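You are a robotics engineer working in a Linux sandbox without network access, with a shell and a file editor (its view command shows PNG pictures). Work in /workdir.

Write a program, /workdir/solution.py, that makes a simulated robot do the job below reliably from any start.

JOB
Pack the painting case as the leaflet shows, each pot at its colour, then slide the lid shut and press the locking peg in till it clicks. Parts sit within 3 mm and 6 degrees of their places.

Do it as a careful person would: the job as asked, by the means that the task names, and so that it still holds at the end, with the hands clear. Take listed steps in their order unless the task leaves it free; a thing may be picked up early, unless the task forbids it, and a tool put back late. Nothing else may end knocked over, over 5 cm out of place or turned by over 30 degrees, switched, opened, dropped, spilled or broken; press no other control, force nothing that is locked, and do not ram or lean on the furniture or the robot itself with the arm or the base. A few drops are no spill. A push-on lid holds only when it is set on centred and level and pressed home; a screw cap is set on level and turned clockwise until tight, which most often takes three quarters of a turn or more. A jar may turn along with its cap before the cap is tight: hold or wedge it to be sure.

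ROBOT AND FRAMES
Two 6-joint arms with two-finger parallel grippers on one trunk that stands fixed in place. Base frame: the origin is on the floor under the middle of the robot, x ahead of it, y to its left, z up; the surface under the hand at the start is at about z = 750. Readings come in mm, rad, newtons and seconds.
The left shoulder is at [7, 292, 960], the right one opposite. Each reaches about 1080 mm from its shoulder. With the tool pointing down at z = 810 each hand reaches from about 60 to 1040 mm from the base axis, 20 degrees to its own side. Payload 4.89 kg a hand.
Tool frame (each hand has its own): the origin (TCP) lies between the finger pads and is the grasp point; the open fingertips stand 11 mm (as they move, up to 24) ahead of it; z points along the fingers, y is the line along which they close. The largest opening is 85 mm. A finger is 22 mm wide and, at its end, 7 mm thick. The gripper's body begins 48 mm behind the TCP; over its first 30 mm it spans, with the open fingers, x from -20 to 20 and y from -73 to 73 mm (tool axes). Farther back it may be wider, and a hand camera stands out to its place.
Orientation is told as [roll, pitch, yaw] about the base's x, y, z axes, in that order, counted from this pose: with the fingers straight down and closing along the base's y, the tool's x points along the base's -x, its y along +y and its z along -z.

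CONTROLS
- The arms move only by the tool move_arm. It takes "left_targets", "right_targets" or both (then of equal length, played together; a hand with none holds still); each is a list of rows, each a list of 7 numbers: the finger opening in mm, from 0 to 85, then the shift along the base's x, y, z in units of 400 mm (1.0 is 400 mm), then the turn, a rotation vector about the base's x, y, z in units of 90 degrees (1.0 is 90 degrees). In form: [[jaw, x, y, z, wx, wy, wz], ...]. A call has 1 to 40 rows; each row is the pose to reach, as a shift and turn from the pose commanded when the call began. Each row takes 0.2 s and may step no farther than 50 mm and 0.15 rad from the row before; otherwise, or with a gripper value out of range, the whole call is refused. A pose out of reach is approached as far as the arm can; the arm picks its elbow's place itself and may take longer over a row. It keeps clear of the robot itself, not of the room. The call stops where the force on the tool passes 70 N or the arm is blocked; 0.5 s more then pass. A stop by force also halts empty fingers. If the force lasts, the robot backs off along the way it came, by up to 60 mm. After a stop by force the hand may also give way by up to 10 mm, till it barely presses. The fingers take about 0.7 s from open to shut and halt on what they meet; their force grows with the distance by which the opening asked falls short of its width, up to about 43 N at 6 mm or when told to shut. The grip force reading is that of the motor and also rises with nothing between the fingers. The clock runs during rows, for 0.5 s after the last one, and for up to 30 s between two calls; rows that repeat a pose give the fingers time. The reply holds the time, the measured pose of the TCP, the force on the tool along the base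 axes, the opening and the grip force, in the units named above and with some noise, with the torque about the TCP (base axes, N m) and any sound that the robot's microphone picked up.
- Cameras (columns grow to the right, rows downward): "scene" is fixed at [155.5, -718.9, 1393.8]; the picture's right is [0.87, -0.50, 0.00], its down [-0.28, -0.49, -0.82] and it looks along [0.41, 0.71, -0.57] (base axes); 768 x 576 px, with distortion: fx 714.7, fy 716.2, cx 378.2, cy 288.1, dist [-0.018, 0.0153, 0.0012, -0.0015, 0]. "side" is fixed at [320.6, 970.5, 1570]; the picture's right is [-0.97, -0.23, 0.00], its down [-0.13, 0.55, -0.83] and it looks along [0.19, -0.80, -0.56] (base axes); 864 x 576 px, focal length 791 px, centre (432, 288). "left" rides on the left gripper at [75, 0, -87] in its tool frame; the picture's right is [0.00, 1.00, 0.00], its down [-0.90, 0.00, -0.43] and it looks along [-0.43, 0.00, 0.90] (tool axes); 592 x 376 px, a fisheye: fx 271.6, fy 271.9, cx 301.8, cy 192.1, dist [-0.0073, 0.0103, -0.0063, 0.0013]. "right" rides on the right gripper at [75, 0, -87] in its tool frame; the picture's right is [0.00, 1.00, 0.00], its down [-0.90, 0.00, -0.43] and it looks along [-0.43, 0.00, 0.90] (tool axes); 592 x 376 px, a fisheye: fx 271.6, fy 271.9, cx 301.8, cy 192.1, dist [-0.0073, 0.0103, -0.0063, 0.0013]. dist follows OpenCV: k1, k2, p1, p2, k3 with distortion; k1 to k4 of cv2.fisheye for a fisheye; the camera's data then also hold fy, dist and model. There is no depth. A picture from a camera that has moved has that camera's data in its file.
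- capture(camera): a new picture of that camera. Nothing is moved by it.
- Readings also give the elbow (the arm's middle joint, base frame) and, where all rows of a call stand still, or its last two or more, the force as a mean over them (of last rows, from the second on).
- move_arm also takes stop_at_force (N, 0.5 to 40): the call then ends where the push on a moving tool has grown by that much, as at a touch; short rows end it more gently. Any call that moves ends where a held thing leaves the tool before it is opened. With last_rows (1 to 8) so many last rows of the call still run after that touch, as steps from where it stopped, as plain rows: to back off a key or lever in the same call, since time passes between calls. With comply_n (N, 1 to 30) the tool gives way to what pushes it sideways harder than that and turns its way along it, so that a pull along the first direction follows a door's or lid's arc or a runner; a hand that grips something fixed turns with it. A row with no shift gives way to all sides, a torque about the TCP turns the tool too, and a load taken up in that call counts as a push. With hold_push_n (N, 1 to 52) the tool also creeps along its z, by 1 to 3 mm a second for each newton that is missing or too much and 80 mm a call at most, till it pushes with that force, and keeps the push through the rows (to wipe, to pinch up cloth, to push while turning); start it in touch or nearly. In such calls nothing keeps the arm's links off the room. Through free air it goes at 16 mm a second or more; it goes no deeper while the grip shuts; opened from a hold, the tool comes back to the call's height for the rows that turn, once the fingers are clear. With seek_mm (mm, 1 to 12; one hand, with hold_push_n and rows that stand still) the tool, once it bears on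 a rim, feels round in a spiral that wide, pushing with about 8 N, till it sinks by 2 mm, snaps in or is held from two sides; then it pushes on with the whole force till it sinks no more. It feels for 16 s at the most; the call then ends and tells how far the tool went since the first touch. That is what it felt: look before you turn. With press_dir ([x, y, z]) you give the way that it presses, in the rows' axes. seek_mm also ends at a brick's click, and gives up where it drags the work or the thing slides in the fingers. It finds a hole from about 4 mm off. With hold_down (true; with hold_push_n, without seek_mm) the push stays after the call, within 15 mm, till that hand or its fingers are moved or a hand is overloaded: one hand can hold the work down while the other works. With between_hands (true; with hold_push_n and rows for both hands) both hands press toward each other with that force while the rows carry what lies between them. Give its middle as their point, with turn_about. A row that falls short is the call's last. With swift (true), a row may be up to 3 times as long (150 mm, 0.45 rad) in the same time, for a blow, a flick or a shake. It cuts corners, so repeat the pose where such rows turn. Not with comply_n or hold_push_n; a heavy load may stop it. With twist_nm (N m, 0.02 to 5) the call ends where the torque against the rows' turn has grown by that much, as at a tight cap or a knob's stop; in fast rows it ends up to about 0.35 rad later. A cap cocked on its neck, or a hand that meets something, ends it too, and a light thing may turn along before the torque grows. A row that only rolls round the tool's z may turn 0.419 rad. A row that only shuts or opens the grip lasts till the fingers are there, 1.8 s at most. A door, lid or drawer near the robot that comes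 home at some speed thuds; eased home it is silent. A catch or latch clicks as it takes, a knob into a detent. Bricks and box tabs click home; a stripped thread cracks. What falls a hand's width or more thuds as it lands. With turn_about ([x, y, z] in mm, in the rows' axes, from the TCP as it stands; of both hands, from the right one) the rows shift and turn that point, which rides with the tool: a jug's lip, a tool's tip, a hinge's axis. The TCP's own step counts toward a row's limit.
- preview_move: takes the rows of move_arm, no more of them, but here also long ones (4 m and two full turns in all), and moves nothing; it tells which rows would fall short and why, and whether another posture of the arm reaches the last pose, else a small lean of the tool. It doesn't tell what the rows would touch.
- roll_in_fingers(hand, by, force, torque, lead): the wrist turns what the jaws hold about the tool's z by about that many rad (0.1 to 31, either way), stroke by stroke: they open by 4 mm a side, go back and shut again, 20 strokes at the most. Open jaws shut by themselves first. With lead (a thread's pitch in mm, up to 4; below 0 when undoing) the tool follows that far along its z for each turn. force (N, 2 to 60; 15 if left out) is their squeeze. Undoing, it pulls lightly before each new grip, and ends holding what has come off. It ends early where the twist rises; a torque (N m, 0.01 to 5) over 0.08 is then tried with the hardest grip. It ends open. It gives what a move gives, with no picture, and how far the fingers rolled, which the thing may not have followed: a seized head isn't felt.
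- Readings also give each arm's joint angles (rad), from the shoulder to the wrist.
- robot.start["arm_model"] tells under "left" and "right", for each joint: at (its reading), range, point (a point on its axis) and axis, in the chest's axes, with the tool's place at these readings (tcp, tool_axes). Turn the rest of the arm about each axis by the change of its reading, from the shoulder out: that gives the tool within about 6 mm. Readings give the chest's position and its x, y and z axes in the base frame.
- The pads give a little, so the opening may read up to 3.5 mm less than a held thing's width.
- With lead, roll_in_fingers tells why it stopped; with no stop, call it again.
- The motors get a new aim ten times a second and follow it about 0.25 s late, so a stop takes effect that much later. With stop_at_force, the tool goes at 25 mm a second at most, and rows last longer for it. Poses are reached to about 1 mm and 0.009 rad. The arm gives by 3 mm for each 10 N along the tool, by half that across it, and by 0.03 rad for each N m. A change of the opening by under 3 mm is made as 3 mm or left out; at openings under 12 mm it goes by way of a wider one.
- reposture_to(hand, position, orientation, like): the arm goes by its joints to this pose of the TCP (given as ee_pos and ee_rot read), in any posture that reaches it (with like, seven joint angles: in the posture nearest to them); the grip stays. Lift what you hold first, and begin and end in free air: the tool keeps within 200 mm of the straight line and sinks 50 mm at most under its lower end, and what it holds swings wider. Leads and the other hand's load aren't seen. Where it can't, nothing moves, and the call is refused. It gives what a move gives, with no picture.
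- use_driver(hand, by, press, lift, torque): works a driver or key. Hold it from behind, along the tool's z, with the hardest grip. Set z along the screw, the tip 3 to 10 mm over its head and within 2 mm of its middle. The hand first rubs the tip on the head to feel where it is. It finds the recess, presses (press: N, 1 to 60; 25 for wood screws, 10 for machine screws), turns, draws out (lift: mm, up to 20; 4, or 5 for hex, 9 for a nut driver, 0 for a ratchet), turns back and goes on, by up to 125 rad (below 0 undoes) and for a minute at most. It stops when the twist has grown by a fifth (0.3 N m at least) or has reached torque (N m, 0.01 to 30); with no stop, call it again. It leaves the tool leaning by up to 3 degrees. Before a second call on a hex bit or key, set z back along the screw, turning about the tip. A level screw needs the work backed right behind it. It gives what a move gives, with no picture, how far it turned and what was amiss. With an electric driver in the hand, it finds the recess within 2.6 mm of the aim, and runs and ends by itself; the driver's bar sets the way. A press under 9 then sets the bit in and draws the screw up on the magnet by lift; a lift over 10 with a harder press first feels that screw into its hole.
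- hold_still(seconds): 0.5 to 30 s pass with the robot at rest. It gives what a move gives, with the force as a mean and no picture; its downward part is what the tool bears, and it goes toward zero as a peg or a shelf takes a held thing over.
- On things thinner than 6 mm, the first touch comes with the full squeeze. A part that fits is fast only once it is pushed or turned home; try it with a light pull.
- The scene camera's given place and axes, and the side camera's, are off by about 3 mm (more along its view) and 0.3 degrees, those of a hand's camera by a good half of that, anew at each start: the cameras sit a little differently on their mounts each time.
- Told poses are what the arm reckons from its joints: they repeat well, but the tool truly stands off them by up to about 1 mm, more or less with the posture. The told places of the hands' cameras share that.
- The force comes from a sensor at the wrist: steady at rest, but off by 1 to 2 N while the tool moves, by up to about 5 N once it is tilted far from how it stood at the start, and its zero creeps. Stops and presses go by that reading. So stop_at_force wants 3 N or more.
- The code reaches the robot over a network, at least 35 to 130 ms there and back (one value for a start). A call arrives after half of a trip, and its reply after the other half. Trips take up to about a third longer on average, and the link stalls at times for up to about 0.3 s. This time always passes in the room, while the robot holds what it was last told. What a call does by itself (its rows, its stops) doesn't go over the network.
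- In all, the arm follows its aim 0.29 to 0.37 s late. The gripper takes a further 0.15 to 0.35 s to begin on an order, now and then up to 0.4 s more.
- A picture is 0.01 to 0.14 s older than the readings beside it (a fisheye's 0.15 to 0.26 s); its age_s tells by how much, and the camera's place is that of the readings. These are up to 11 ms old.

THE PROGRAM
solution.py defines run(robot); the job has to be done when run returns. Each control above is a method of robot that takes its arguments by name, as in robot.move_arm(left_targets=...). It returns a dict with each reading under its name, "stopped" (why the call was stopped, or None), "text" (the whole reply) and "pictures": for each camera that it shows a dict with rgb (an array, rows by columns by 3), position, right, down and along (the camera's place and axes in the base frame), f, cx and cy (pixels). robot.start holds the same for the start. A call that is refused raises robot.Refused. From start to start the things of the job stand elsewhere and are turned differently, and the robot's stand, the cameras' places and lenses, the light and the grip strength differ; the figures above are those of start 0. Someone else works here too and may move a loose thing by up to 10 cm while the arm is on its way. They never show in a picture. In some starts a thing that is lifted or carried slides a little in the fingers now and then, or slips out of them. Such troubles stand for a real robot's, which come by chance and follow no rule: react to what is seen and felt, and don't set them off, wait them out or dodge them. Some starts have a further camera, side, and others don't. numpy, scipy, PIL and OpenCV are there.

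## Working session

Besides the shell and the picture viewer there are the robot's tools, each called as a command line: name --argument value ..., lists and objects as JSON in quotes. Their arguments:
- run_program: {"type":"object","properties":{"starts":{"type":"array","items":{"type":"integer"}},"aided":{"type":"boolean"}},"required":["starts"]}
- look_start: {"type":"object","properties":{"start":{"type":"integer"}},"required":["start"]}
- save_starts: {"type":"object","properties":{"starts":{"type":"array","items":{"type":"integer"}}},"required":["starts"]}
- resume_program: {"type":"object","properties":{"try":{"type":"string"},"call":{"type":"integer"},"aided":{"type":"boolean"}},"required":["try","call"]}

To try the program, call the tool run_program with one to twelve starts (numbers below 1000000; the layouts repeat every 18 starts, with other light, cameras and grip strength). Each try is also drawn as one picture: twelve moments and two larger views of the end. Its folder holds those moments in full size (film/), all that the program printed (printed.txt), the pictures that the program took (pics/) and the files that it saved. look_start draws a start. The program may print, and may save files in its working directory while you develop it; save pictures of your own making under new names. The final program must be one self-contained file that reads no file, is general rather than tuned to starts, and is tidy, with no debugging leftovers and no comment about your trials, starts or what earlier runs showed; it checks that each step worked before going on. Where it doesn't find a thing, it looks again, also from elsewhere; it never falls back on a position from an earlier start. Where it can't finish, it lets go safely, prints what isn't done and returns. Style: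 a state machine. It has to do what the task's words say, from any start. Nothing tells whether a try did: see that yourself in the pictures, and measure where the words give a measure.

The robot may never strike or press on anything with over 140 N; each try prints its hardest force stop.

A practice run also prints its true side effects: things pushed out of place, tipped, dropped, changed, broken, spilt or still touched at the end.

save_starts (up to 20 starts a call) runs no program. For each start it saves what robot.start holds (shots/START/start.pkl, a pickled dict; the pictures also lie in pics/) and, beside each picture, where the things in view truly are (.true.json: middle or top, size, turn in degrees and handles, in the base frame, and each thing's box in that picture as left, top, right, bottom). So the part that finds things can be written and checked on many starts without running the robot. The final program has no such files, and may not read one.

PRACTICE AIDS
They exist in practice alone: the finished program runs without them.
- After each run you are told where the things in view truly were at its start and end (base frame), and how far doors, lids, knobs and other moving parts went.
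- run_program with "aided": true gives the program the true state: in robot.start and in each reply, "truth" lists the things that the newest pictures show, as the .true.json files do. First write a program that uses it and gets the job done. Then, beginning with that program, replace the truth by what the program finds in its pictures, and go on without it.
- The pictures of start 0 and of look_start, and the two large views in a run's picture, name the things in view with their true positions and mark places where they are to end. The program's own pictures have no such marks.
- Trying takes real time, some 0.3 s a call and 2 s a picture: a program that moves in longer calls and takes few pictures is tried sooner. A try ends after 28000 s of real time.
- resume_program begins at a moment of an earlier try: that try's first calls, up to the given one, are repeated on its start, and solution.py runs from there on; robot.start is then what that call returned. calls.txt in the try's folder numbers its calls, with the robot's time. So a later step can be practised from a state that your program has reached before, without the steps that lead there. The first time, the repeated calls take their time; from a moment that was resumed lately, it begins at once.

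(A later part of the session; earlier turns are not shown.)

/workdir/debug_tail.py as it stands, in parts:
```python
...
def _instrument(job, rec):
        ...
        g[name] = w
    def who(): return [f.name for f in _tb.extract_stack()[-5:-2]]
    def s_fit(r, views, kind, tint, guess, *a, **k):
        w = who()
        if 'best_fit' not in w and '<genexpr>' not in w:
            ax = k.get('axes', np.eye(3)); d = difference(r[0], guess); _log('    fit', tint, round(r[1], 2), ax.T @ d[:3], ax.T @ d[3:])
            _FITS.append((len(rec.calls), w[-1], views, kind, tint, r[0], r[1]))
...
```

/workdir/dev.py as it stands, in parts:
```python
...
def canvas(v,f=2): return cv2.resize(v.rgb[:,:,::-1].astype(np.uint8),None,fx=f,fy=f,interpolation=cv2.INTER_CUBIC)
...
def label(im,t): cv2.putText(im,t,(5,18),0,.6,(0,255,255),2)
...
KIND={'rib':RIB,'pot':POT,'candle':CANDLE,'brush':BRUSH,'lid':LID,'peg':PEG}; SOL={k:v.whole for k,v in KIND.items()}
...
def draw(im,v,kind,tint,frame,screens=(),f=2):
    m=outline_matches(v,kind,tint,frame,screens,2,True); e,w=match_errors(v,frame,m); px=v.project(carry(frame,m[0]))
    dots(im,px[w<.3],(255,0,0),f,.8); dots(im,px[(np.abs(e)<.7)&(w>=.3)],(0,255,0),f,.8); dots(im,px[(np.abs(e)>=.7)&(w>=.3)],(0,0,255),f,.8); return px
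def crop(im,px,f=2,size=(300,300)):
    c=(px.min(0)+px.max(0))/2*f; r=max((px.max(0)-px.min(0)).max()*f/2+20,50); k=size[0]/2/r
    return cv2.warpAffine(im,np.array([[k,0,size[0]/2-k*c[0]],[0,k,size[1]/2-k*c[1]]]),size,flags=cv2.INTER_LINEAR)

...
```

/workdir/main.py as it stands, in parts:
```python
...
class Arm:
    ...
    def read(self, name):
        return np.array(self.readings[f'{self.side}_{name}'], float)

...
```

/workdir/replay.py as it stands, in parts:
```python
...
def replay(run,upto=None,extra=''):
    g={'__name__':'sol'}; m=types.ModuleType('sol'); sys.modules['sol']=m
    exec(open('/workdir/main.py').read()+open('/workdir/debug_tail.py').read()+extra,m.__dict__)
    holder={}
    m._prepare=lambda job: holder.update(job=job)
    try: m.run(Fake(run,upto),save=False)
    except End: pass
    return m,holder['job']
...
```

```bash
cd /workdir && python3 - <<'EOF'
s=open('debug_tail.py').read()
s=s.replace("if 'best_fit' not in w and '<genexpr>' not in w:","if 'best_fit' not in w:").replace("_tb.extract_stack()[-5:-2]","_tb.extract_stack()[-6:-2]")
open('debug_tail.py','w').write(s)
EOF
cat > v3.py <<'EOF'
from replay import *
tiles=[]
for run in sys.argv[2:]:
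    m,job=replay(run)
    for n,who,views,kind,tint,frame,q in m._FITS:
        if who=='fit' and kind.name in sys.argv[1]:
            v=views[0]; im=canvas(v,3); px=draw(im,v,KIND[kind.name],tint,frame,(),3); t=crop(im,px,3,(250,250)); label(t,f'{run[-1]} {n} {q:.2f}'); tiles.append((run,n,t))
    print('\n'.join(l for l in m._LOG if l.startswith(('    fit','    best','> align')) and any(k in l for k in ('red','green','blue','yellow')) and ' 1 ' not in l[:20])[:5000])
seen={};T=[]
for r,n,t in tiles:
    seen[r,n]=seen.get((r,n),0)+1
    if seen[r,n]==2: T.append(t)
T=T[:20]; T+=[np.zeros_like(T[0])]*(-len(T)%5)
cv2.imwrite('a.png',np.vstack([np.hstack(T[i:i+5]) for i in range(0,len(T),5)]))
EOF
python3 v3.py pot 011_start0 011_start1 011_start2 | cut -c1-75 | grep -v "^calls" | awk '/best/{b=$0;next} /align/{print b; print; k=0; next} {k++; if(k<=2) print}' | sed 's/  */ /g'
```

```text
238 lid: it does not sit in its place
252 Stopping: the lid did not slide shut
 best blue 2 7 0.87 [ -9.19 -296.83 14.11] z[0.01 0.01 1. ] x[ 1. 
> align blue pot truth [ -7.57 -298.05 15.17] 55.0 0
 fit blue 0.66 [-0.1 0.82 -0.06] [-0.01 -0. -0.02]
 fit blue 0.76 [-1.94 0.84 2.13] [ 0.17 0.69 -0.05]
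 best red 2 5 0.87 [-107.79 -287.93 14.6 ] z[0.01 0.01 1. ] x[ 1. 
> align red pot truth [-108.17 -288.84 15.19] 57.0 0
 fit red 0.61 [-0.12 0.71 -0.07] [-0. 0. -0.]
 fit red 0.77 [-2.32 0.75 2.43] [ 0.35 1.24 -0.09]
 best red 2 5 0.87 [-107.79 -287.93 14.6 ] z[0.01 0.01 1. ] x[ 1. 
> align red pot truth [23.05 92.23 52.98] 57.0 1
 fit red 0.75 [0.01 0.1 0. ] [ 0.02 0. -0.03]
 fit red 0.76 [0.02 0.08 0.01] [ 0.18 0.12 -0.12]
 best yellow 2 6 0.83 [ -96.5 -170.73 14.63] z[ 0.01 -0.01 1. ] x[ 
> align yellow pot truth [ -96.76 -171.72 15.11] -89.0 0
 fit yellow 0.68 [0.17 0.43 0.12] [0. 0.01 0.02]
 fit yellow 0.77 [-0.92 0.55 2.08] [0.79 2.95 0. ]
 best green 2 5 0.85 [ -56.89 -228.77 14.72] z[0.01 0.01 1. ] x[ 1. 
> align green pot truth [ -57.49 -229.38 15.03] 102.0 0
 fit green 0.67 [-0. 0.58 0.01] [-0. 0.01 0. ]
 fit green 0.73 [-1.36 0.67 2.21] [0.34 1.13 0.04]
 best blue 2 7 0.89 [ -14.37 -277.12 15.81] z[-0. 0.01 1. ] x[1. 
> align blue pot truth [ -14.65 -276.65 15.32] -38.0 0
 fit blue 0.59 [ 0.09 -0.51 0.09] [ 0.02 -0.02 -0.02]
 fit blue 0.76 [-2.71 -0.79 3.83] [-0.08 1. 0.06]
 best red 2 7 0.89 [-106.93 -263.18 15.04] z[0.01 0. 1. ] x[ 1. 
> align red pot truth [-106.58 -263.52 15.45] -175.0 0
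 fit red 0.64 [-0.03 -0.79 0. ] [ 0. -0.01 -0.01]
 fit red 0.71 [-2.12 -0.88 2.7 ] [ 0.18 1.52 -0.2 ]
 best yellow 2 6 0.85 [-133.14 -159.92 15.17] z[ 0.01 -0.02 1. ] x[ 
> align yellow pot truth [-132.87 -160.29 14.38] -107.0 0
 fit yellow 0.74 [ 0.01 -0.57 0.02] [ 0.01 -0.03 -0.01]
 fit yellow 0.43 [ 0.02 -0.88 -3.88] [-0.28 7.26 0.01]
 best green 2 5 0.86 [ -19.76 -179.66 15.08] z[0. 0.01 1. ] x[ 1. 
> align green pot truth [ -19.94 -179.42 14.3 ] 111.0 0
 fit green 0.67 [-0.01 -0.79 0. ] [ 0.01 -0.01 -0.02]
 fit green 0.72 [-2.02 -0.93 2.48] [0.07 1.77 0. ]
 best blue 2 9 0.9 [ 20.09 -264.39 15.1 ] z[-0.01 0.01 1. ] x[ 1. 
> align blue pot truth [ 19.28 -263.44 14.46] -12.0 0
 fit blue 0.62 [-0.07 -0.28 -0.03] [ 0. -0.01 -0. ]
 fit blue 0.73 [-0.75 -0.31 0.55] [-0.06 -2.75 -0.04]
 best red 2 5 0.87 [ -20.19 -340.65 15.28] z[0.01 0. 1. ] x[ 0.99 -
> align red pot truth [ -18.95 -339.57 15.19] 34.0 0
 fit red 0.62 [-0.04 -0.45 -0.01] [ 0. -0.01 0.02]
 fit red 0.77 [-2.67 -0.39 3.08] [0.23 1.47 0.01]
 best yellow 2 6 0.83 [ -32.82 -220.81 14.26] z[ 0.02 -0. 1. ] x[ 
> align yellow pot truth [ -31.98 -220.21 15.17] 77.0 0
 fit yellow 0.7 [-0.07 -0.6 -0.04] [ 0.01 -0.01 0.02]
 fit yellow 0.42 [ 1.41 -1.21 -6.22] [-0.09 3.84 -0.03]
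 best green 3 5 0.84 [ 31.93 -187.6 15.76] z[-0.01 0.02 1. ] x[ 1
> align green pot truth [ 32.25 -186.19 15.37] 46.0 0
 fit green 0.66 [-0.02 -0.2 0.02] [ 0.01 0. -0.01]
 fit green 0.76 [-2.5 -0.27 3.63] [-0.06 0.96 -0.14]
 best green 3 5 0.84 [ 31.93 -187.6 15.76] z[-0.01 0.02 1. ] x[ 1
> align green pot truth [21.41 60.94 53.31] 46.0 1
 fit green 0.68 [-0.19 0.11 -0.15] [-0. 0.01 0.01]
 fit green 0.81 [-0.37 0.14 -0.39] [ 0.05 1.43 -0.15]
 best green 3 5 0.84 [ 31.93 -187.6 15.76] z[-0.01 0.02 1. ] x[ 1
> align green pot truth [20.5 59.66 53.28] 46.0 1
 fit green 0.72 [ 0.17 -0.29 0.12] [ 0.01 -0. -0.05]
 fit green 0.79 [ 0.82 -0.24 -0.32] [-0.09 0.94 -0.11]
 best green 3 5 0.84 [ 31.93 -187.6 15.76] z[-0.01 0.02 1. ] x[ 1
> align green pot truth [21.19 59.76 53.4 ] 46.0 0
 fit green 0.66 [ 0.21 -0.59 0.15] [ 0.02 -0.02 -0.07]
 fit green 0.79 [ 0.85 -0.47 0.1 ] [-0.16 1.66 -0.14]
 best green 2 7 0.85 [ -58.23 -207.09 14.94] z[ 0.01 -0. 1. ] x[-0
> align green pot truth [ -57.8 -206.11 15.44] -144.0 0
 fit green 0.67 [-0.05 -0.45 -0.03] [ 0.01 -0.01 -0.01]
 fit green 0.82 [-2.31 -0.43 2.65] [ 0.6 2.14 -0.12]Traceback (most recent call last):
  File "/workdir/v3.py", line 13, in <module>
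    T=T[:20]; T+=[np.zeros_like(T[0])]*(-len(T)%5)
                                ~^^^
IndexError: list index out of range
```

View /workdir/a.png

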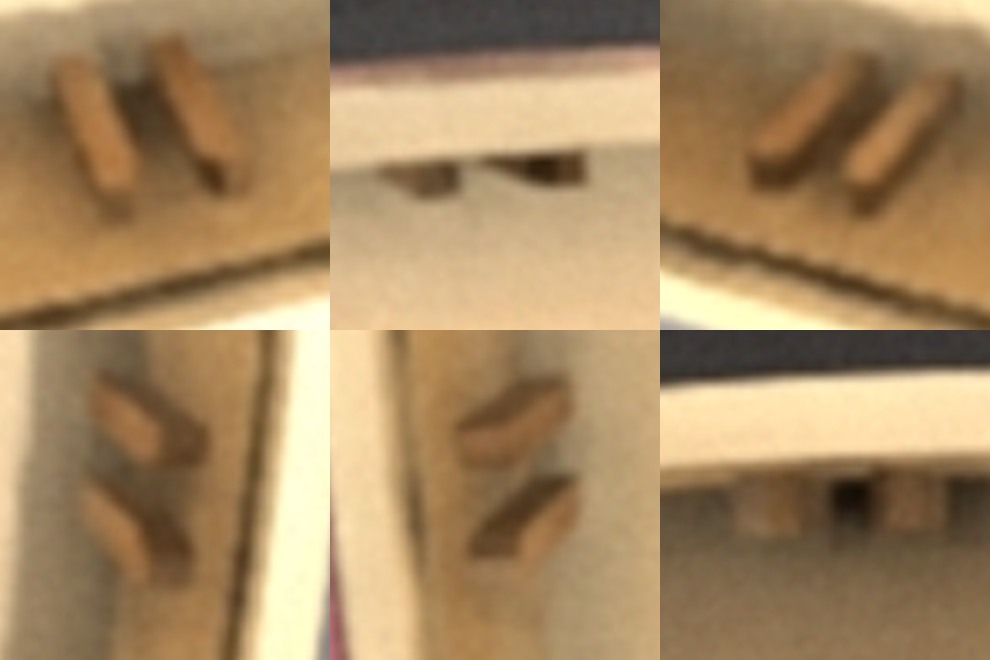

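```bash
cd /workdir && wc -l src/*.py && cat src/a_geometry.py src/b_kit.py src/c_view.py
```

```text
  155 src/a_geometry.py
   99 src/b_kit.py
  175 src/c_view.py
  144 src/e_case.py
  126 src/f_parts.py
  110 src/g_arm.py
  161 src/h_grips.py
  536 src/i_job.py
 1506 total
"""Packs the painting case, slides its lid shut and presses the locking peg in.

Lengths are in mm, angles in degrees, forces in N; poses are 4 x 4 matrices in the base frame.
"""
import functools
import itertools
from dataclasses import dataclass

import cv2
import numpy as np
from scipy.spatial import ConvexHull, KDTree
from scipy.spatial.transform import Rotation

# ---------------------------------------------------------------------------------------------
# Geometry
# ---------------------------------------------------------------------------------------------

X, Y, Z = np.eye(3)


def turn(axis, degrees):
    return Rotation.from_rotvec(np.radians(degrees) * np.asarray(axis, float)).as_matrix()


def pose(position=(0, 0, 0), rotation=np.eye(3)):
    result = np.eye(4)
    result[:3, :3], result[:3, 3] = rotation, position
    return result


def inverse(frame):
    return pose(-frame[:3, :3].T @ frame[:3, 3], frame[:3, :3].T)


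def carry(frame, points):
    return np.asarray(points, float) @ frame[:3, :3].T + frame[:3, 3]


def shifted(frame, shift):
    return pose(frame[:3, 3] + shift, frame[:3, :3])


def nudged(frame, step):
    """The frame shifted by step[:3] and turned about its own origin by step[3:]."""
    return pose(frame[:3, 3] + step[:3], turn(step[3:], 1) @ frame[:3, :3])


def difference(frame, origin):
    """The step that nudges origin onto frame."""
    rotation = Rotation.from_matrix(frame[:3, :3] @ origin[:3, :3].T)
    return np.r_[frame[:3, 3] - origin[:3, 3], np.degrees(rotation.as_rotvec())]


def norm(vectors):
    return np.linalg.norm(vectors, axis=-1)


def unit(vectors):
    return vectors / np.maximum(norm(vectors), 1e-9)[..., None]


def angle_between(a, b):
    return np.degrees(np.arctan2(norm(np.cross(a, b)), np.dot(a, b)))


def shortest_turn(start, goal):
    axis = np.cross(start, goal)
    if norm(axis) < 1e-6:
        axis = np.cross(start, X if abs(start[0]) < 0.9 else Y)
    return turn(unit(axis), angle_between(start, goal))


def heading(vector):
    return np.degrees(np.arctan2(vector[1], vector[0]))


def circle(radius, z, count=28, centre=(0, 0)):
    angles = np.linspace(0, 2 * np.pi, count, endpoint=False)
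    return np.c_[centre[0] + radius * np.cos(angles), centre[1] + radius * np.sin(angles),
                 np.full(count, z)]


def box(xs, ys, zs):
    return np.array(list(itertools.product(xs, ys, zs)), float)


def prism(corners, zs):
    return np.array([(x, y, z) for x, y in corners for z in zs], float)


def lathe(*rings):
    """A convex body of revolution from (radius, z) pairs."""
    return np.vstack([circle(radius, z) for radius, z in rings])


def mirrored(*pieces, axis=0):
    flip = np.where(np.arange(3) == axis, -1, 1)
    return [*pieces, *(piece * flip for piece in pieces)]


def along_line(start, end, spacing):
    count = max(1, round(norm(np.subtract(end, start)) / spacing))
    return start + np.outer((np.arange(count) + 0.5) / count, np.subtract(end, start))


class Solid:
    """A union of convex pieces, each given by its corner points."""

    def __init__(self, pieces, spacing=2.0):
        self.pieces = pieces
        self.corners = np.vstack(pieces)
        planes, samples = [], []
        for piece in pieces:
            hull = ConvexHull(piece)
            planes.append(np.unique(hull.equations.round(5), axis=0))
            for face, neighbours in enumerate(hull.neighbors):
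                for corner, other in enumerate(neighbours):
                    first, second = hull.equations[[face, other], :3]
                    if other > face and first @ second < 0.9999:
                        start, end = piece[np.delete(hull.simplices[face], corner)]
                        samples += [(point, unit(end - start), first, second)
                                    for point in along_line(start, end, spacing)]
        most = max(map(len, planes))
        self.planes = np.array([np.resize(piece, (most, 4)) for piece in planes], np.float32)
        self.edges, self.tangents, self.first, self.second = np.swapaxes(samples, 0, 1)

    def distance(self, frame, points):
        """Rough distance of points from the surface; below zero inside."""
        local = carry(inverse(frame), points).astype(np.float32)
        heights = np.einsum('kmi,ni->nkm', self.planes[..., :3], local) + self.planes[..., 3]
        return heights.max(2).min(1)

    def blocks(self, frame, eye, points):
        """Which of the sight lines from eye to points pass through the solid."""
        start = carry(inverse(frame), eye).astype(np.float32)
        lines = carry(inverse(frame), points).astype(np.float32) - start
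        height = self.planes[..., :3] @ start + self.planes[..., 3]
        rate = (lines @ self.planes[..., :3].reshape(-1, 3).T).reshape(-1, *height.shape) + 1e-9
        crossing = -height / rate
        entry = np.where(rate < 0, crossing, 0).max(2)
        leave = np.where(rate > 0, crossing, 1).min(2)
        return (np.maximum(entry, 0) < np.minimum(leave, 1)).any(1)

    def outline(self, frame, eye):
        """Points of the outline as seen from eye and the outward directions, in own axes."""
        own_eye = carry(inverse(frame), eye)
        sight = self.edges - own_eye
        rim = (sight * self.first).sum(1) * (sight * self.second).sum(1) < 0
        points, sight = self.edges[rim], sight[rim]
        outward = unit(np.cross(self.tangents[rim], sight))
        outward *= np.sign((outward * (self.first + self.second)[rim]).sum(1))[:, None]
        free = ~self.blocks(np.eye(4), own_eye, points + 0.5 * outward + sight + 0.5 * outward)
        return points[free], outward[free]


# ---------------------------------------------------------------------------------------------
# The kit. Case axes: x across, y from the low front wall to the pots, z up from the underside.
# ---------------------------------------------------------------------------------------------

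CASE_HEIGHT = 48
FRONT_WALL_HEIGHT = 39
TABLE_HEIGHT, BOARD_THICKNESS = 750, 9
PEG_HOLE = np.array([0, -117, FRONT_WALL_HEIGHT])
WELLS = [(-24, 96), (24, 96), (-24, 62), (24, 62)]
RING_HEIGHT, RING_RADIUS = 13.2, 16.35
RIB_SLOTS = (-68, -2)
POT_COLOURS = ('red', 'green', 'blue', 'yellow')

WALLS = Solid([
    box((-66, 66), (-124, -110), (0, FRONT_WALL_HEIGHT)),
    box((-66, 66), (118, 124), (0, CASE_HEIGHT)),
    *mirrored(box((60, 66), (-124, 124), (0, FRONT_WALL_HEIGHT)),
              box((63, 66), (-124, 124), (0, 44)),
              prism([(66, -92), (63, -92), (60, -82), (60, 124), (66, 124)], (44, CASE_HEIGHT)),
              *(box((54, 60), (slot + side * 3.3, slot + side * 7.3), (0, 30))
                for slot in RIB_SLOTS for side in (-1, 1)))], spacing=6)
CASE = Solid([*WALLS.pieces, box((-66, 66), (-124, 124), (0, 5)),
              box((-60, 60), (42, 118), (0, 13))], spacing=6)
RING = Solid([lathe((RING_RADIUS + 1, RING_HEIGHT - 20.5), (RING_RADIUS + 1, RING_HEIGHT - 20))], 9)


@dataclass
class Kind:
    """A kind of part. Own axes: z up, or along a round part; the origin in its middle."""
    name: str
    body: Solid                 # what has the part's colour
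    rests: list                 # (rotation, height of the origin) for each way it may rest
    round: bool = False
    long_axis: np.ndarray = None
    plain: Solid = None         # pieces of another colour that stick out of the body
    marks: Solid = None         # pieces of another colour that are seen against the body

    def __post_init__(self):
        self.whole = Solid([piece for solid in (self.body, self.plain, self.marks) if solid
                            for piece in solid.pieces], spacing=4)
        self.length = np.ptp(self.whole.corners, axis=0).max()


LYING, UPSIDE_DOWN = turn(Y, 90), turn(X, 180)
RIB = Kind('rib', Solid([
    box((-59.5, 59.5), (-3, 3), (-13, -4)),
    box((-23.3, 23.3), (-3, 3), (-13, 3.5)),
    *mirrored(box((46.7, 59.5), (-3, 3), (-13, 13)), box((5.2, 23.3), (-3, 3), (-13, 13)))], 1.5),
    [(np.eye(3), 13), (turn(X, 90), 3)], long_axis=X)
POT = Kind('pot', Solid([lathe((13, -15.5), (13, 7.5)), lathe((14, 7.5), (14, 15.5))]),
           [(np.eye(3), 15.5), (UPSIDE_DOWN, 15.5), (LYING, 13.5)], round=True,
           plain=Solid([lathe((13.6, 15.5), (13.6, 15.6))]))
CANDLE = Kind('candle', Solid([
    lathe((11, 66), (11, -30), (10.6, -34), (9.1, -40), (5.6, -48), (1.2, -55)),
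    lathe((1.2, -55), (1.2, -64.5))]), [(LYING, 15)], round=True, long_axis=Z)
BRUSH = Kind('brush', Solid([lathe((4.5, 69), (4.5, -35))]), [(LYING, 11)], round=True,
             long_axis=Z, plain=Solid([lathe((4.3, -35), (3.1, -57), (0.3, -69))]))
LID = Kind('lid', Solid([prism([(62.5, -121), (62.5, 113), (58.5, 121), (-58.5, 121),
                                (-62.5, 113), (-62.5, -121)], (-2, 2))], spacing=4),
           [(turn(Z, -90), 8)], long_axis=Y,
           marks=Solid([box((-7, 7), (-72.5, -12.5), (2, 18)),
                        lathe((3.75, 2), (3.75, 2.1)) + (0, -114, 0)]))
PEG = Kind('peg', Solid([lathe((7.5, 0), (7.5, 14), (6, 16)), lathe((2, -16), (3, -14), (3, 0))]),
           [(np.eye(3), 16), (UPSIDE_DOWN, 16), (LYING, 7.5)], round=True,
           plain=Solid([lathe((6, 16), (6, 16.1))]))

# Ranges of hue, saturation and brightness (the board's is 1), once the board is made grey.
TINTS = {'red': ((-14, 14), (0.48, 2), (0.25, 9)),
         'green': ((85, 170), (0.28, 2), (0.2, 9)),
         'blue': ((195, 245), (0.25, 2), (0.2, 9)),
         'yellow': ((36, 66), (0.5, 2), (0.4, 9)),
         'brass': ((6, 66), (0.57, 2), (0.25, 9)),
         'glint': ((45, 190), (-1, 2), (1.4, 9)),
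         'purple': ((255, 295), (0.22, 2), (0.2, 9)),
         'pink': ((-62, -2), (0.11, 0.5), (0.5, 9)),
         'brown': ((8, 28.5), (0.24, 2), (0.15, 1.45)),
         'grey': ((-999, 999), (-1, 0.17), (0.45, 1.3)),
         'white': ((-999, 999), (-1, 0.17), (1.38, 9))}


def finger_reach(opening):
    """How far the fingertips stand ahead of the TCP."""
    return np.sqrt(57.5 ** 2 - (opening / 2 - 5.7) ** 2) - 33


@functools.lru_cache(maxsize=64)
def hand_solid(opening):
    """The gripper in tool axes."""
    tip, side = finger_reach(opening), opening / 2
    pad = box((-11, 11), (side, side + 7.5), (tip - 38, tip))
    back = np.vstack([box((-8, 8), (side, side + 9), [tip - 4]),
                      box((-8, 8), (side, side + 15), (tip - 20, tip - 45))])
    links = np.vstack([box((-16, 16), (side + 1, side + 14), [tip - 38]),
                       box((-18, 18), (side, side + 31), [tip - 47]),
                       box((-19, 19), (min(side, 14), 66), [-76])])
    body = [box((-20, 20), (-40, 40), (-80, -62)), lathe((39, -85), (42, -180))]
    return Solid([*mirrored(pad, back, links, axis=1), *body], spacing=5)


# ---------------------------------------------------------------------------------------------
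# Pictures
# ---------------------------------------------------------------------------------------------


class Mount:
    """What is learnt about an arm: how far its readings are off, its camera's error and cast."""

    def __init__(self):
        self.offset = np.zeros(3)
        self.error = np.zeros(6)
        self.cast = np.ones(3)


class View:
    """One picture of a hand's fisheye camera."""

    def __init__(self, picture, mount, tool, opening):
        self.mount, self.tool, self.hand = mount, tool, hand_solid(opening)
        self.rgb = np.asarray(picture['rgb'], np.float32)
        axes = np.array([picture['right'], picture['down'], picture['along']]).T
        self.told = pose(picture['position'] + mount.offset, Rotation.from_matrix(axes).as_matrix())
        self.focus = np.array([picture['f'], picture['fy']])
        self.centre = np.array([picture['cx'], picture['cy']])
        self.distortion = np.r_[picture['dist'][::-1], 1]
        self.size = np.array(self.rgb.shape[1::-1])
        self.tints = {}
        balanced = cv2.GaussianBlur(self.rgb, (0, 0), 0.8) / mount.cast.astype(np.float32)
        hue, saturation, value = cv2.split(cv2.cvtColor(balanced, cv2.COLOR_RGB2HSV))
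        grey = ((saturation < 0.1) & (value > 70) & (value < 200))[:int(self.centre[1])]
        level = np.median(value[:len(grey)][grey]) if grey.sum() > 2000 else 125
        self.colour = (hue, saturation, value / min(level, 170))

    @property
    def frame(self):
        return self.told @ nudged(np.eye(4), self.mount.error)

    @property
    def eye(self):
        return self.frame[:3, 3]

    def project(self, points):
        local = carry(inverse(self.frame), points)
        radius = np.maximum(norm(local[..., :2]), 1e-9)
        angle = np.arctan2(radius, local[..., 2])
        scale = angle * np.polyval(self.distortion, angle ** 2) / radius
        return local[..., :2] * scale[..., None] * self.focus + self.centre

    def rays(self, pixels):
        offset = (np.asarray(pixels, float) - self.centre) / self.focus
        angle = bent = norm(offset)
        for _ in range(5):
            angle = bent / np.polyval(self.distortion, angle ** 2)
        local = np.concatenate([unit(offset) * np.sin(angle)[..., None],
                                np.cos(angle)[..., None]], -1)
        return local @ self.frame[:3, :3].T

    def on_plane(self, pixels, height):
        rays = self.rays(pixels)
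        return self.eye + rays * ((height - self.eye[2]) / np.minimum(rays[..., 2:], -0.05))

    def covers(self, pixels, margin=5):
        """Which pixels lie in the picture and within the lens's circle."""
        inside = ((pixels >= margin) & (pixels < self.size - margin)).all(-1)
        return inside & (norm(pixels - self.centre) < self.focus[0] - margin)

    def sees(self, points, screens=(), margin=5):
        """Which points are in the picture and hidden neither by the hand nor by screens."""
        seen = self.covers(self.project(points), margin)
        for solid, frame in [(self.hand, self.tool), *screens]:
            seen[seen] = ~solid.blocks(frame, self.eye, points[seen])
        return seen

    def faces(self, point):
        """Whether a point is seen steeply enough to tell what lies there."""
        return angle_between(self.eye - point, Z) < 46

    def mask(self, solid, frame, margin=2):
        """The pixels that a solid covers."""
        mask = np.zeros(self.rgb.shape[:2], np.uint8)
        for piece in solid.pieces:
            corners = carry(frame, piece)
            between = (corners[:8, None] + corners[None, -8:]).reshape(-1, 3) / 2
            hull = cv2.convexHull(np.rint(self.project(np.vstack([corners, between])))
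                                  .astype(np.int32))
            cv2.fillConvexPoly(mask, hull, 1)
        return cv2.dilate(mask, np.ones((2 * margin + 1,) * 2)) > 0

    def tint(self, name):
        """How well each pixel matches a colour, from 0 to 1."""
        if name not in self.tints:
            hue, saturation, brightness = self.colour
            middle = np.mean(TINTS[name][0])
            channels = ((hue - middle + 180) % 360 - 180 + middle, saturation, brightness)
            share = 1
            for values, (low, high), soft in zip(channels, TINTS[name], (5, 0.1, 0.25)):
                share = share * np.clip(np.minimum(values - low, high - values) / soft + 0.5, 0, 1)
            if name == 'brass':
                rimmed = cv2.blur((share > 0.5).astype(np.float32), (25, 25)) > 0.03
                share = np.maximum(share, rimmed * np.maximum(*map(self.tint, ('glint', 'white'))))
                share = cv2.morphologyEx(share, cv2.MORPH_CLOSE, np.ones((4, 4)))
            self.tints[name] = share.astype(np.float32)
        return self.tints[name]

    def normals(self, points, tangents, outward):
        """Pixel positions of edge points, and the edge's outward normals in the picture."""
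        pixels = self.project(points)
        along = unit(self.project(points + 0.1 * tangents) - pixels)
        normals = along[:, ::-1] * (1, -1)
        side = ((self.project(points + 0.1 * outward) - pixels) * normals).sum(1)
        return pixels, normals * np.sign(side)[:, None]


def sample(image, pixels):
    pixels = np.asarray(pixels, np.float32)
    grid = pixels.reshape(len(pixels), -1, 2)
    values = cv2.remap(image, grid, None, cv2.INTER_LINEAR, borderMode=cv2.BORDER_REPLICATE)
    return values.reshape(pixels.shape[:-1] + image.shape[2:])


def profiles(image, pixels, normals, reach):
    """The image along the normals, at half-pixel steps out to reach on both sides."""
    steps = np.arange(-2 * reach, 2 * reach + 1) / 2
    return sample(image, pixels[:, None] + steps[:, None] * normals[:, None])


def falls(lines, width):
    """How much each profile falls at every step, smoothed over about width pixels."""
    steps = np.arange(-4 * width, 4 * width + 1)
    kernel = -steps * np.exp(-0.5 * (steps / (1.4 * width)) ** 2)
    kernel = (2 * kernel / np.abs(kernel).sum()).astype(np.float32)
    return cv2.filter2D(lines.astype(np.float32), -1, kernel[None],
                        borderType=cv2.BORDER_REPLICATE)


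def strongest(response, reach):
    """Offset in pixels and height of each row's peak within reach of its middle."""
    middle, span = response.shape[1] // 2, int(2 * reach)
    steps = np.arange(-span, span + 1)
    index = (response[:, middle + steps] * (1 - 0.4 * (steps / span) ** 2)).argmax(1)
    rows, column = np.arange(len(response)), middle + steps[index]
    for _ in range(2):
        column = np.clip(column + np.sign(response[rows, column + 1] - response[rows, column - 1])
                         .astype(int) * (np.maximum(response[rows, column + 1],
                                                    response[rows, column - 1])
                                         > response[rows, column]), 1, 2 * middle - 1)
    before, peak, after = (response[rows, column + step] for step in (-1, 0, 1))
    fraction = np.clip(0.5 * (before - after) / np.minimum(before - 2 * peak + after, -1e-6), -1, 1)
    return (column + fraction - middle) / 2, peak


def solve(residuals, start, spread, scale):
    """One robust Gauss-Newton descent of residuals(x) -> (errors, weights), x drawn to zero."""
    x = np.array(start, float)
    errors, weights = residuals(x)
    slopes = np.column_stack([(residuals(x + 0.02 * step)[0] - errors) / 0.02
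                              for step in np.eye(len(x))])
    step = np.zeros(len(x))
    for tolerance in (4 * scale, 2 * scale, scale, scale, scale):
        trust = weights / (1 + ((errors + slopes @ step) / tolerance) ** 2) ** 2
        stiffness = slopes.T @ (trust[:, None] * slopes) + np.diag(1 / np.square(spread))
        step = -np.linalg.solve(stiffness, slopes.T @ (trust * errors) + x / np.square(spread))
    return x + step


def blobs(shares):
    """The pixels of each patch of colour, largest first."""
    mask = cv2.morphologyEx((shares > 0.5).astype(np.uint8), cv2.MORPH_OPEN, np.ones((2, 2)))
    mask = cv2.morphologyEx(mask, cv2.MORPH_CLOSE, np.ones((5, 5)))
    _, labels, stats, _ = cv2.connectedComponentsWithStats(mask)
    for index in 1 + np.argsort(-stats[1:, cv2.CC_STAT_AREA]):
        if stats[index, cv2.CC_STAT_AREA] >= 30:
            yield np.argwhere(labels == index)[:, ::-1]
```

```bash
cd /workdir && cat src/e_case.py src/f_parts.py src/g_arm.py
```

```text
# ---------------------------------------------------------------------------------------------
# Finding the case
# ---------------------------------------------------------------------------------------------


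def case_edges():
    """Rims, peg hole and rings: points, tangents, outward directions, kinds of contrast."""
    top, wall = CASE_HEIGHT, FRONT_WALL_HEIGHT
    lines = [((-63, -124, wall), (63, -124, wall), -Y, 'outer'),
             ((-58, -110, wall), (58, -110, wall), Y, 'inner'),
             ((-64, 124, top), (64, 124, top), Y, 'outer'),
             ((-58, 118, top), (58, 118, top), -Y, 'inner'),
             ((-58, 42, 13), (58, 42, 13), -Y, 'inner')]
    for side in (-1, 1):
        lines += [((66 * side, -90, top), (66 * side, 122, top), side * X, 'outer'),
                  ((66 * side, -123, 44), (66 * side, -98, 44), side * X, 'outer')]
    rows = [(point, unit(np.subtract(end, start)), outward, kind)
            for start, end, outward, kind in lines for point in along_line(start, end, 3)]
    for spoke in circle(1, 0, 32):
        tangent = np.cross(Z, spoke)
        rows.append((PEG_HOLE + 3.35 * spoke, tangent, -spoke, 'hole'))
        rows += [((*well, RING_HEIGHT) + RING_RADIUS * spoke, tangent, -spoke, 'ring')
                 for well in WELLS]
    return [np.array(column) for column in zip(*rows)]


CASE_EDGES = case_edges()


def case_contrast(view, case, screens, reach):
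    """The case's visible edge points, and how the picture darkens across each of them."""
    points, tangents, outward, kinds = CASE_EDGES
    placed, rotation = carry(case, points), case[:3, :3]
    tangents, outward = tangents @ rotation.T, outward @ rotation.T
    seen = (kinds != 'inner') | ((outward * unit(view.eye - placed)).sum(1) > 0.1)
    for side in (-1.5, 1.5):
        seen[seen] = view.sees((placed + side * outward + Z)[seen], [(CASE, case), *screens])
    if not seen.any():
        return points[:0], np.zeros((0, 2)), np.zeros((0, 2)), np.zeros((0, 4 * reach + 1))
    pixels, normals = view.normals(placed[seen], tangents[seen], outward[seen])
    colours = profiles(view.rgb / view.mount.cast.astype(np.float32), pixels, normals, reach) + 8
    lines = np.where((kinds[seen] == 'ring')[:, None], colours.min(2), colours[..., 1])
    return points[seen], pixels, normals, falls(lines, 1) / cv2.dilate(lines, np.ones((1, 11)))


def search_case(view, case, screens, span):
    """The best of a grid of shifts and turns of the case, as a step for nudged."""
    points, pixels, normals, response = case_contrast(view, case, screens, 4 * span)
    if not len(points):
        return np.zeros(6)
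    free = np.eye(6)[[0, 1, 2, 5]]
    slopes = np.array([((view.project(carry(nudged(case, step), points)) - pixels)
                        * normals).sum(1) for step in free])
    shifts = np.linspace(-span, span, 4 * span + 1)
    grid = np.array(list(itertools.product(shifts, shifts, [0], shifts[::4] * 0.3)))
    columns = np.clip(np.rint(2 * grid @ slopes).astype(int) + 8 * span, 0, 16 * span)
    scores = np.clip(response, -0.15, 0.25)[np.arange(len(points)), columns].sum(1)
    return grid[scores.argmax()] @ free


def case_matches(view, case, screens, reach):
    points, pixels, normals, response = case_contrast(view, case, screens, reach + 4)
    offsets, heights = strongest(response, reach)
    return points, pixels + offsets[:, None] * normals, normals, np.clip(heights / 0.2, 0, 1)


def match_errors(view, frame, matches):
    points, found, normals, weights = matches
    return ((view.project(carry(frame, points)) - found) * normals).sum(1), weights


def support(errors, weights):
    """The share of the expected edge that is there."""
    return np.mean((np.abs(errors) < 1.3) & (weights > 0.3)) if len(errors) > 20 else 0.0


def fit_case(view, guess, screens=(), span=6):
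    """The case's pose near a guess, at the guess's height, and its support."""
    spread = (20, 20, 0.3, 0.01, 0.01, 5)
    step = search_case(view, guess, screens, span)
    for reach in (3, 2, 2):
        matches = case_matches(view, nudged(guess, step), screens, reach)
        step = solve(lambda x: match_errors(view, nudged(guess, x), matches), step, spread, 0.7)
    case = nudged(guess, step)
    return case, support(*match_errors(view, case, matches))


def calibrate(views, guess, screens=()):
    """Fits the case and the camera's mounting error to views from several sides."""
    mount = views[0].mount
    spread = (20, 20, 6, 0.01, 0.01, 5, 6, 6, 6, 0.7, 0.7, 0.7)

    def errors(x, matches):
        mount.error = x[6:]
        return np.hstack([match_errors(view, nudged(guess, x[:6]), own)
                          for view, own in zip(views, matches)])

    x = np.r_[np.zeros(6), mount.error]
    cases = [fit_case(view, guess, screens, 8)[0] for view in views]
    for reach in (3, 3, 2, 2):
        matches = [case_matches(view, case, screens, reach) for view, case in zip(views, cases)]
        for _ in range(2):
            x = solve(lambda x: errors(x, matches), x, spread, reach - 1.3)
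        mount.error, cases = x[6:], [nudged(guess, x[:6])] * len(views)
    return cases[0], support(*errors(x, matches))


def spot_case(view):
    """Looks for the four coloured wells. Gives the case's pose, or None."""
    base = TABLE_HEIGHT + BOARD_THICKNESS
    spots = []
    for colour in POT_COLOURS:
        for pixels in itertools.islice(blobs(view.tint(colour)), 5):
            points = view.on_plane(pixels, base + RING_HEIGHT - 4)[:, :2]
            if 15 < np.ptp(points, axis=0).max() < 45:
                spots.append(points.mean(0))
    best, wells = (None, 0.6), np.c_[WELLS, np.zeros(4)]
    for first, second in itertools.permutations(spots, 2):
        if abs(norm(second - first) - norm(wells[1] - wells[0])) < 6:
            rotation = turn(Z, heading(second - first))
            case = pose((*first, base) - rotation @ wells[0], rotation)
            gaps = norm(carry(case, wells)[:, None, :2] - np.array(spots)).min(1)
            if (gaps < 8).all():
                best = max(best, fit_case(view, case, span=8), key=lambda result: result[1])
    return best[0]


def board_cast(view, case):
    """The colour of the grey board around the case."""
    grid = box(np.arange(-150, 111, 5), np.arange(-250, 251, 5), [0])
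    points = carry(case, grid)
    colours = sample(view.rgb, view.project(points[view.sees(points, [(CASE, case)])]))
    grey = colours[(np.ptp(colours, axis=1) < 0.2 * colours.max(1)) & (colours.max(1) > 70)
                   & (colours.max(1) < 210)]
    return np.median(grey / grey.mean(1, keepdims=True), axis=0) if len(grey) > 50 else np.ones(3)


def well_colours(view, case):
    """The colour of each well, in the order of WELLS."""
    floors = [view.project(carry(case, circle(5, RING_HEIGHT - 6, 12, well))) for well in WELLS]
    return max(itertools.permutations(POT_COLOURS), key=lambda colours: sum(
        sample(view.tint(colour), floor).mean() for colour, floor in zip(colours, floors)))


# ---------------------------------------------------------------------------------------------
# Finding the parts
# ---------------------------------------------------------------------------------------------

EDGE_BLUR = 0.3             # by how many pixels blur may swell or shrink a part


def part_outline(kind, frame, eye):
    """Outline points and outward directions in own axes, and on which side the colour lies."""
    own_eye, rows = carry(inverse(frame), eye), []
    for solid, side in ((kind.body, 1), (kind.plain, 0), (kind.marks, -1)):
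        if solid:
            points, outward = solid.outline(frame, eye)
            probes = points + 0.5 * outward + 0.7 * unit(own_eye - points)
            shown = ~kind.whole.blocks(np.eye(4), own_eye, probes)
            rows.append((points[shown], outward[shown], np.full(shown.sum(), side)))
    return [np.concatenate(column) for column in zip(*rows)]


def outline_matches(view, kind, tint, frame, screens, reach, fine):
    """Where the picture shows the outline: by the part's colour, or finely by any contrast."""
    points, outward, sides = part_outline(kind, frame, view.eye)
    placed, outward = carry(frame, points), outward @ frame[:3, :3].T
    sight = unit(placed - view.eye)
    seen = view.sees(placed + 1.2 * outward - 2 * sight, screens)
    seen[seen] = view.sees((placed - outward - 2 * sight)[seen], screens)
    if not seen.any():
        return points[:0], np.zeros((0, 2)), np.zeros((0, 2)), np.zeros(0)
    points, placed, outward, sides = points[seen], placed[seen], outward[seen], sides[seen]
    pixels, normals = view.normals(placed, np.cross(outward, sight[seen]), outward)
    if fine:
        colours = profiles(view.rgb, pixels, normals, reach + 3)
        middle = colours.shape[1] // 2
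        contrast = colours[:, middle - 6:middle - 1].mean(1) - colours[:, middle + 2:middle + 7].mean(1)
        offsets, heights = strongest(falls((colours * unit(contrast)[:, None]).sum(2), 1), reach)
        weights = np.clip(heights / 25 - 0.15, 0, 1)
    else:
        shares = profiles(view.tint(tint), pixels, normals, reach + 5) * sides[:, None]
        offsets, heights = strongest(falls(shares, 2), reach)
        weights = np.clip(heights / 0.5, 0, 1)
    return points, pixels + offsets[:, None] * normals, normals, weights


def colour_fill(view, kind, tint, frame, screens):
    """How much of the part's colour the picture shows just inside the outline."""
    points, outward, sides = part_outline(kind, frame, view.eye)
    probes = carry(frame, (points - 2 * outward)[sides > 0])
    probes = probes[view.sees(probes + 3 * unit(view.eye - probes), screens)]
    return sample(view.tint(tint), view.project(probes)).mean() if len(probes) > 5 else 0.0


def fit_part(views, kind, tint, guess, spread, screens=(), reaches=(8, 4), axes=np.eye(3)):
    """The part's pose near a guess and how well it fits, from 0 to 1.

    spread tells how far the pose may stray along and about the given axes.
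    """
    def placed(x):
        return nudged(guess, np.r_[axes @ x[:3], axes @ x[3:6]])

    def errors(x):
        misses, weights = np.hstack([match_errors(view, placed(x), own)
                                     for view, own in zip(views, matches)])
        return misses + x[6], weights

    x = np.zeros(7)
    for reach, fine in [(reach, False) for reach in reaches] + [(2, True)] * 2:
        matches = [outline_matches(view, kind, tint, placed(x), screens, reach, fine)
                   for view in views]
        x = solve(errors, x, np.r_[1.5 * np.array(spread), EDGE_BLUR], 0.7 if fine else reach / 3)
    misses, weights = errors(x)
    if len(misses) < 12:
        return placed(x), 0.0
    edge = np.mean(np.minimum(2 * weights, 1) / (1 + (misses / 0.9) ** 2))
    fill = min(colour_fill(view, kind, tint, placed(x), screens)
               for view, own in zip(views, matches) if len(own[0]) >= 6)
    return placed(x), edge * min(1.0, fill / 0.45)


def likeness(view, kind, tint, frame):
    """How well a part's colour fills its shape in the picture and ends around it, from 0 to 1."""
    hidden = view.mask(view.hand, view.tool)
    inside = ~cv2.dilate((~view.mask(kind.body, frame, 0)).astype(np.uint8), None).astype(bool)
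    if kind.marks:
        inside &= ~view.mask(kind.marks, frame)
    around = view.mask(kind.whole, frame, 4) & ~view.mask(kind.whole, frame, 2)
    fill, spill = (view.tint(tint)[area & ~hidden].sum() / max(1, (area & ~hidden).sum())
                   for area in (inside, around))
    return min(1, fill / 0.75) * (1 - spill)


def guesses(view, kind, shares, pixels, floor):
    """Resting poses that could explain a patch of colour, each with its merit."""
    for rotation, height in kind.rests:
        spots = view.on_plane(pixels[::1 + len(pixels) // 1500], floor + height)
        centre = spots.mean(0)
        along = np.r_[np.linalg.eigh(np.cov(spots[:, :2].T))[1][:, 1], 0]
        if kind.long_axis is not None:
            yaws, span = heading(along) + np.array([0, 180]), 48
        else:
            yaws, span = np.arange(0, 360, 30 if abs(rotation[2, 2]) < 0.5 else 360), 12
        shifts = np.array([a * along + b * np.cross(Z, along) for a, b in
                           itertools.product(np.arange(-span, span + 1, 2), np.arange(-12, 13, 2))])
        for yaw in yaws:
            frame = pose(centre, turn(Z, yaw) @ rotation)
            points, outward, sides = part_outline(kind, frame, view.eye)
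            outward = 2.5 * outward * sides[:, None]
            picked = np.flatnonzero(sides)[::1 + len(sides) // 60]
            inner, outer = (sample(shares, view.project(
                carry(frame, (points + side * outward)[picked]) + shifts[:, None])).mean(1)
                for side in (-1, 1))
            best = np.argmax(inner - outer)
            yield (inner - outer)[best], shifted(frame, shifts[best])


def best_fit(views, kind, tint, starts, screens):
    """The best of the fits from several starts. Two views also tell height and tilt."""
    spread = (20, 20, 6, 2, 2, 15) if len(views) == 1 else (20, 20, 20, 10, 10, 15)

    def merit(result):
        upright = kind.long_axis is not Z and result[0][2, 2] > 0.9
        return result[1] + upright * (0.08 if len(views) == 1 else 0.02)

    return max((fit_part(views, kind, tint, start, spread, screens) for start in starts),
               key=merit, default=(None, 0.0))


# ---------------------------------------------------------------------------------------------
# The arms
# ---------------------------------------------------------------------------------------------

DOWN = np.diag([-1.0, 1.0, -1.0])
WIDE_OPEN = 85
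AIM_STEP = np.array([0.65] * 3 + [0.35] * 3)    # the arm stands this far off its aim at most
SHOULDER = np.array([7, 292, 960])


class Setback(Exception):
    """A step didn't work, and the part has to be looked for again."""


def upright_tool(position, yaw):
    return pose(position, turn(Z, yaw) @ DOWN)


def lean_and_yaw(tool):
    """A tool's orientation as a rotation vector that leans it after a turn about the vertical."""
    lean = shortest_turn(-Z, tool[:3, 2])
    return np.r_[np.degrees(Rotation.from_matrix(lean).as_rotvec()), heading(-lean.T @ tool[:3, 0])]


def path(start, goal, pace, twist):
    """Even steps from one tool pose to another, which never wind the wrist past its stop."""
    first, last = lean_and_yaw(start), lean_and_yaw(goal)
    shift = goal[:3, 3] - start[:3, 3]
    count = max(1, int(np.ceil(max(norm(shift) / pace, norm(last - first) / twist))))
    for share in np.arange(1, count + 1) / count:
        angles = first + share * (last - first)
        yield pose(start[:3, 3] + share * shift, turn(angles[:3], 1) @ turn(Z, angles[3]) @ DOWN)


class Arm:
    """One arm with its gripper and camera. All arms share the newest readings."""

    def __init__(self, robot, side, readings):
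        self.robot, self.side, self.readings = robot, side, readings
        self.sign = 1 if side == 'left' else -1
        self.mount = Mount()
        self.opening = WIDE_OPEN
        self.gripped_width = None
        self.aim = self.tool

    def read(self, name):
        return np.array(self.readings[f'{self.side}_{name}'], float)

    @property
    def tool(self):
        rotation = Rotation.from_euler('xyz', self.read('ee_rot')).as_matrix()
        return pose(self.read('ee_pos') + self.mount.offset, rotation @ DOWN)

    @property
    def width(self):
        return float(np.clip(self.read('width'), 0, WIDE_OPEN))

    def can_turn_to(self, tool):
        """Whether the wrist keeps clear of its stop in a tool pose."""
        yaw = lean_and_yaw(tool)[3]
        bearing = heading(tool[:3, 3] - SHOULDER * (1, self.sign, 1))
        return abs(yaw) < 160 and abs(yaw - bearing) < 150

    def move(self, *goals, opening=None, pace=45, twist=8, rest=0, **options):
        """Goes through the goals at pace mm and twist degrees a row. Tells if it was stopped."""
        if opening is not None:
            self.opening = opening
        stops = [self.aim, *(goals or [self.aim])]
        steps = [step for leg in itertools.pairwise(stops) for step in path(*leg, pace, twist)]
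        steps += steps[-1:] * rest
        while steps:
            offsets = [difference(step, self.aim) for step in steps[:40]]
            offsets = list(itertools.takewhile(lambda offset: norm(offset[3:]) < 160, offsets))
            rows = [[float(self.opening), *(offset[:3] / 400).tolist(), *(offset[3:] / 90).tolist()]
                    for offset in offsets]
            self.readings.update(self.robot.move_arm(**{f'{self.side}_targets': rows}, **options))
            self.follow(steps[len(rows) - 1])
            self.check_grip()
            if self.readings['stopped']:
                return True
            steps = steps[len(rows):]
        return False

    def follow(self, goal):
        """Keeps track of the arm's aim, which is reset where it stops or falls short."""
        miss = difference(self.tool, goal)
        if self.readings['stopped'] or norm(miss[:3]) > 5:
            self.aim = self.tool
        else:
            self.aim = nudged(goal, miss - np.clip(miss, -AIM_STEP, AIM_STEP))

    def check_grip(self):
        if self.gripped_width is not None and self.width < self.gripped_width - 3.5:
            self.gripped_width = None
            raise Setback('it slipped out of the fingers')

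    def reach(self, *goals, **options):
        """A move through free air that has to arrive."""
        stopped = self.move(*goals, **options)
        miss = difference(goals[-1], self.tool)
        if stopped or norm(miss[:3]) > 8 or norm(miss[3:]) > 4:
            raise Setback('the hand could not get there')

    def view(self, picture):
        return View(picture, self.mount, self.tool, self.width)

    def look(self):
        return self.view(self.robot.capture(camera=self.side)['pictures'][self.side])
```

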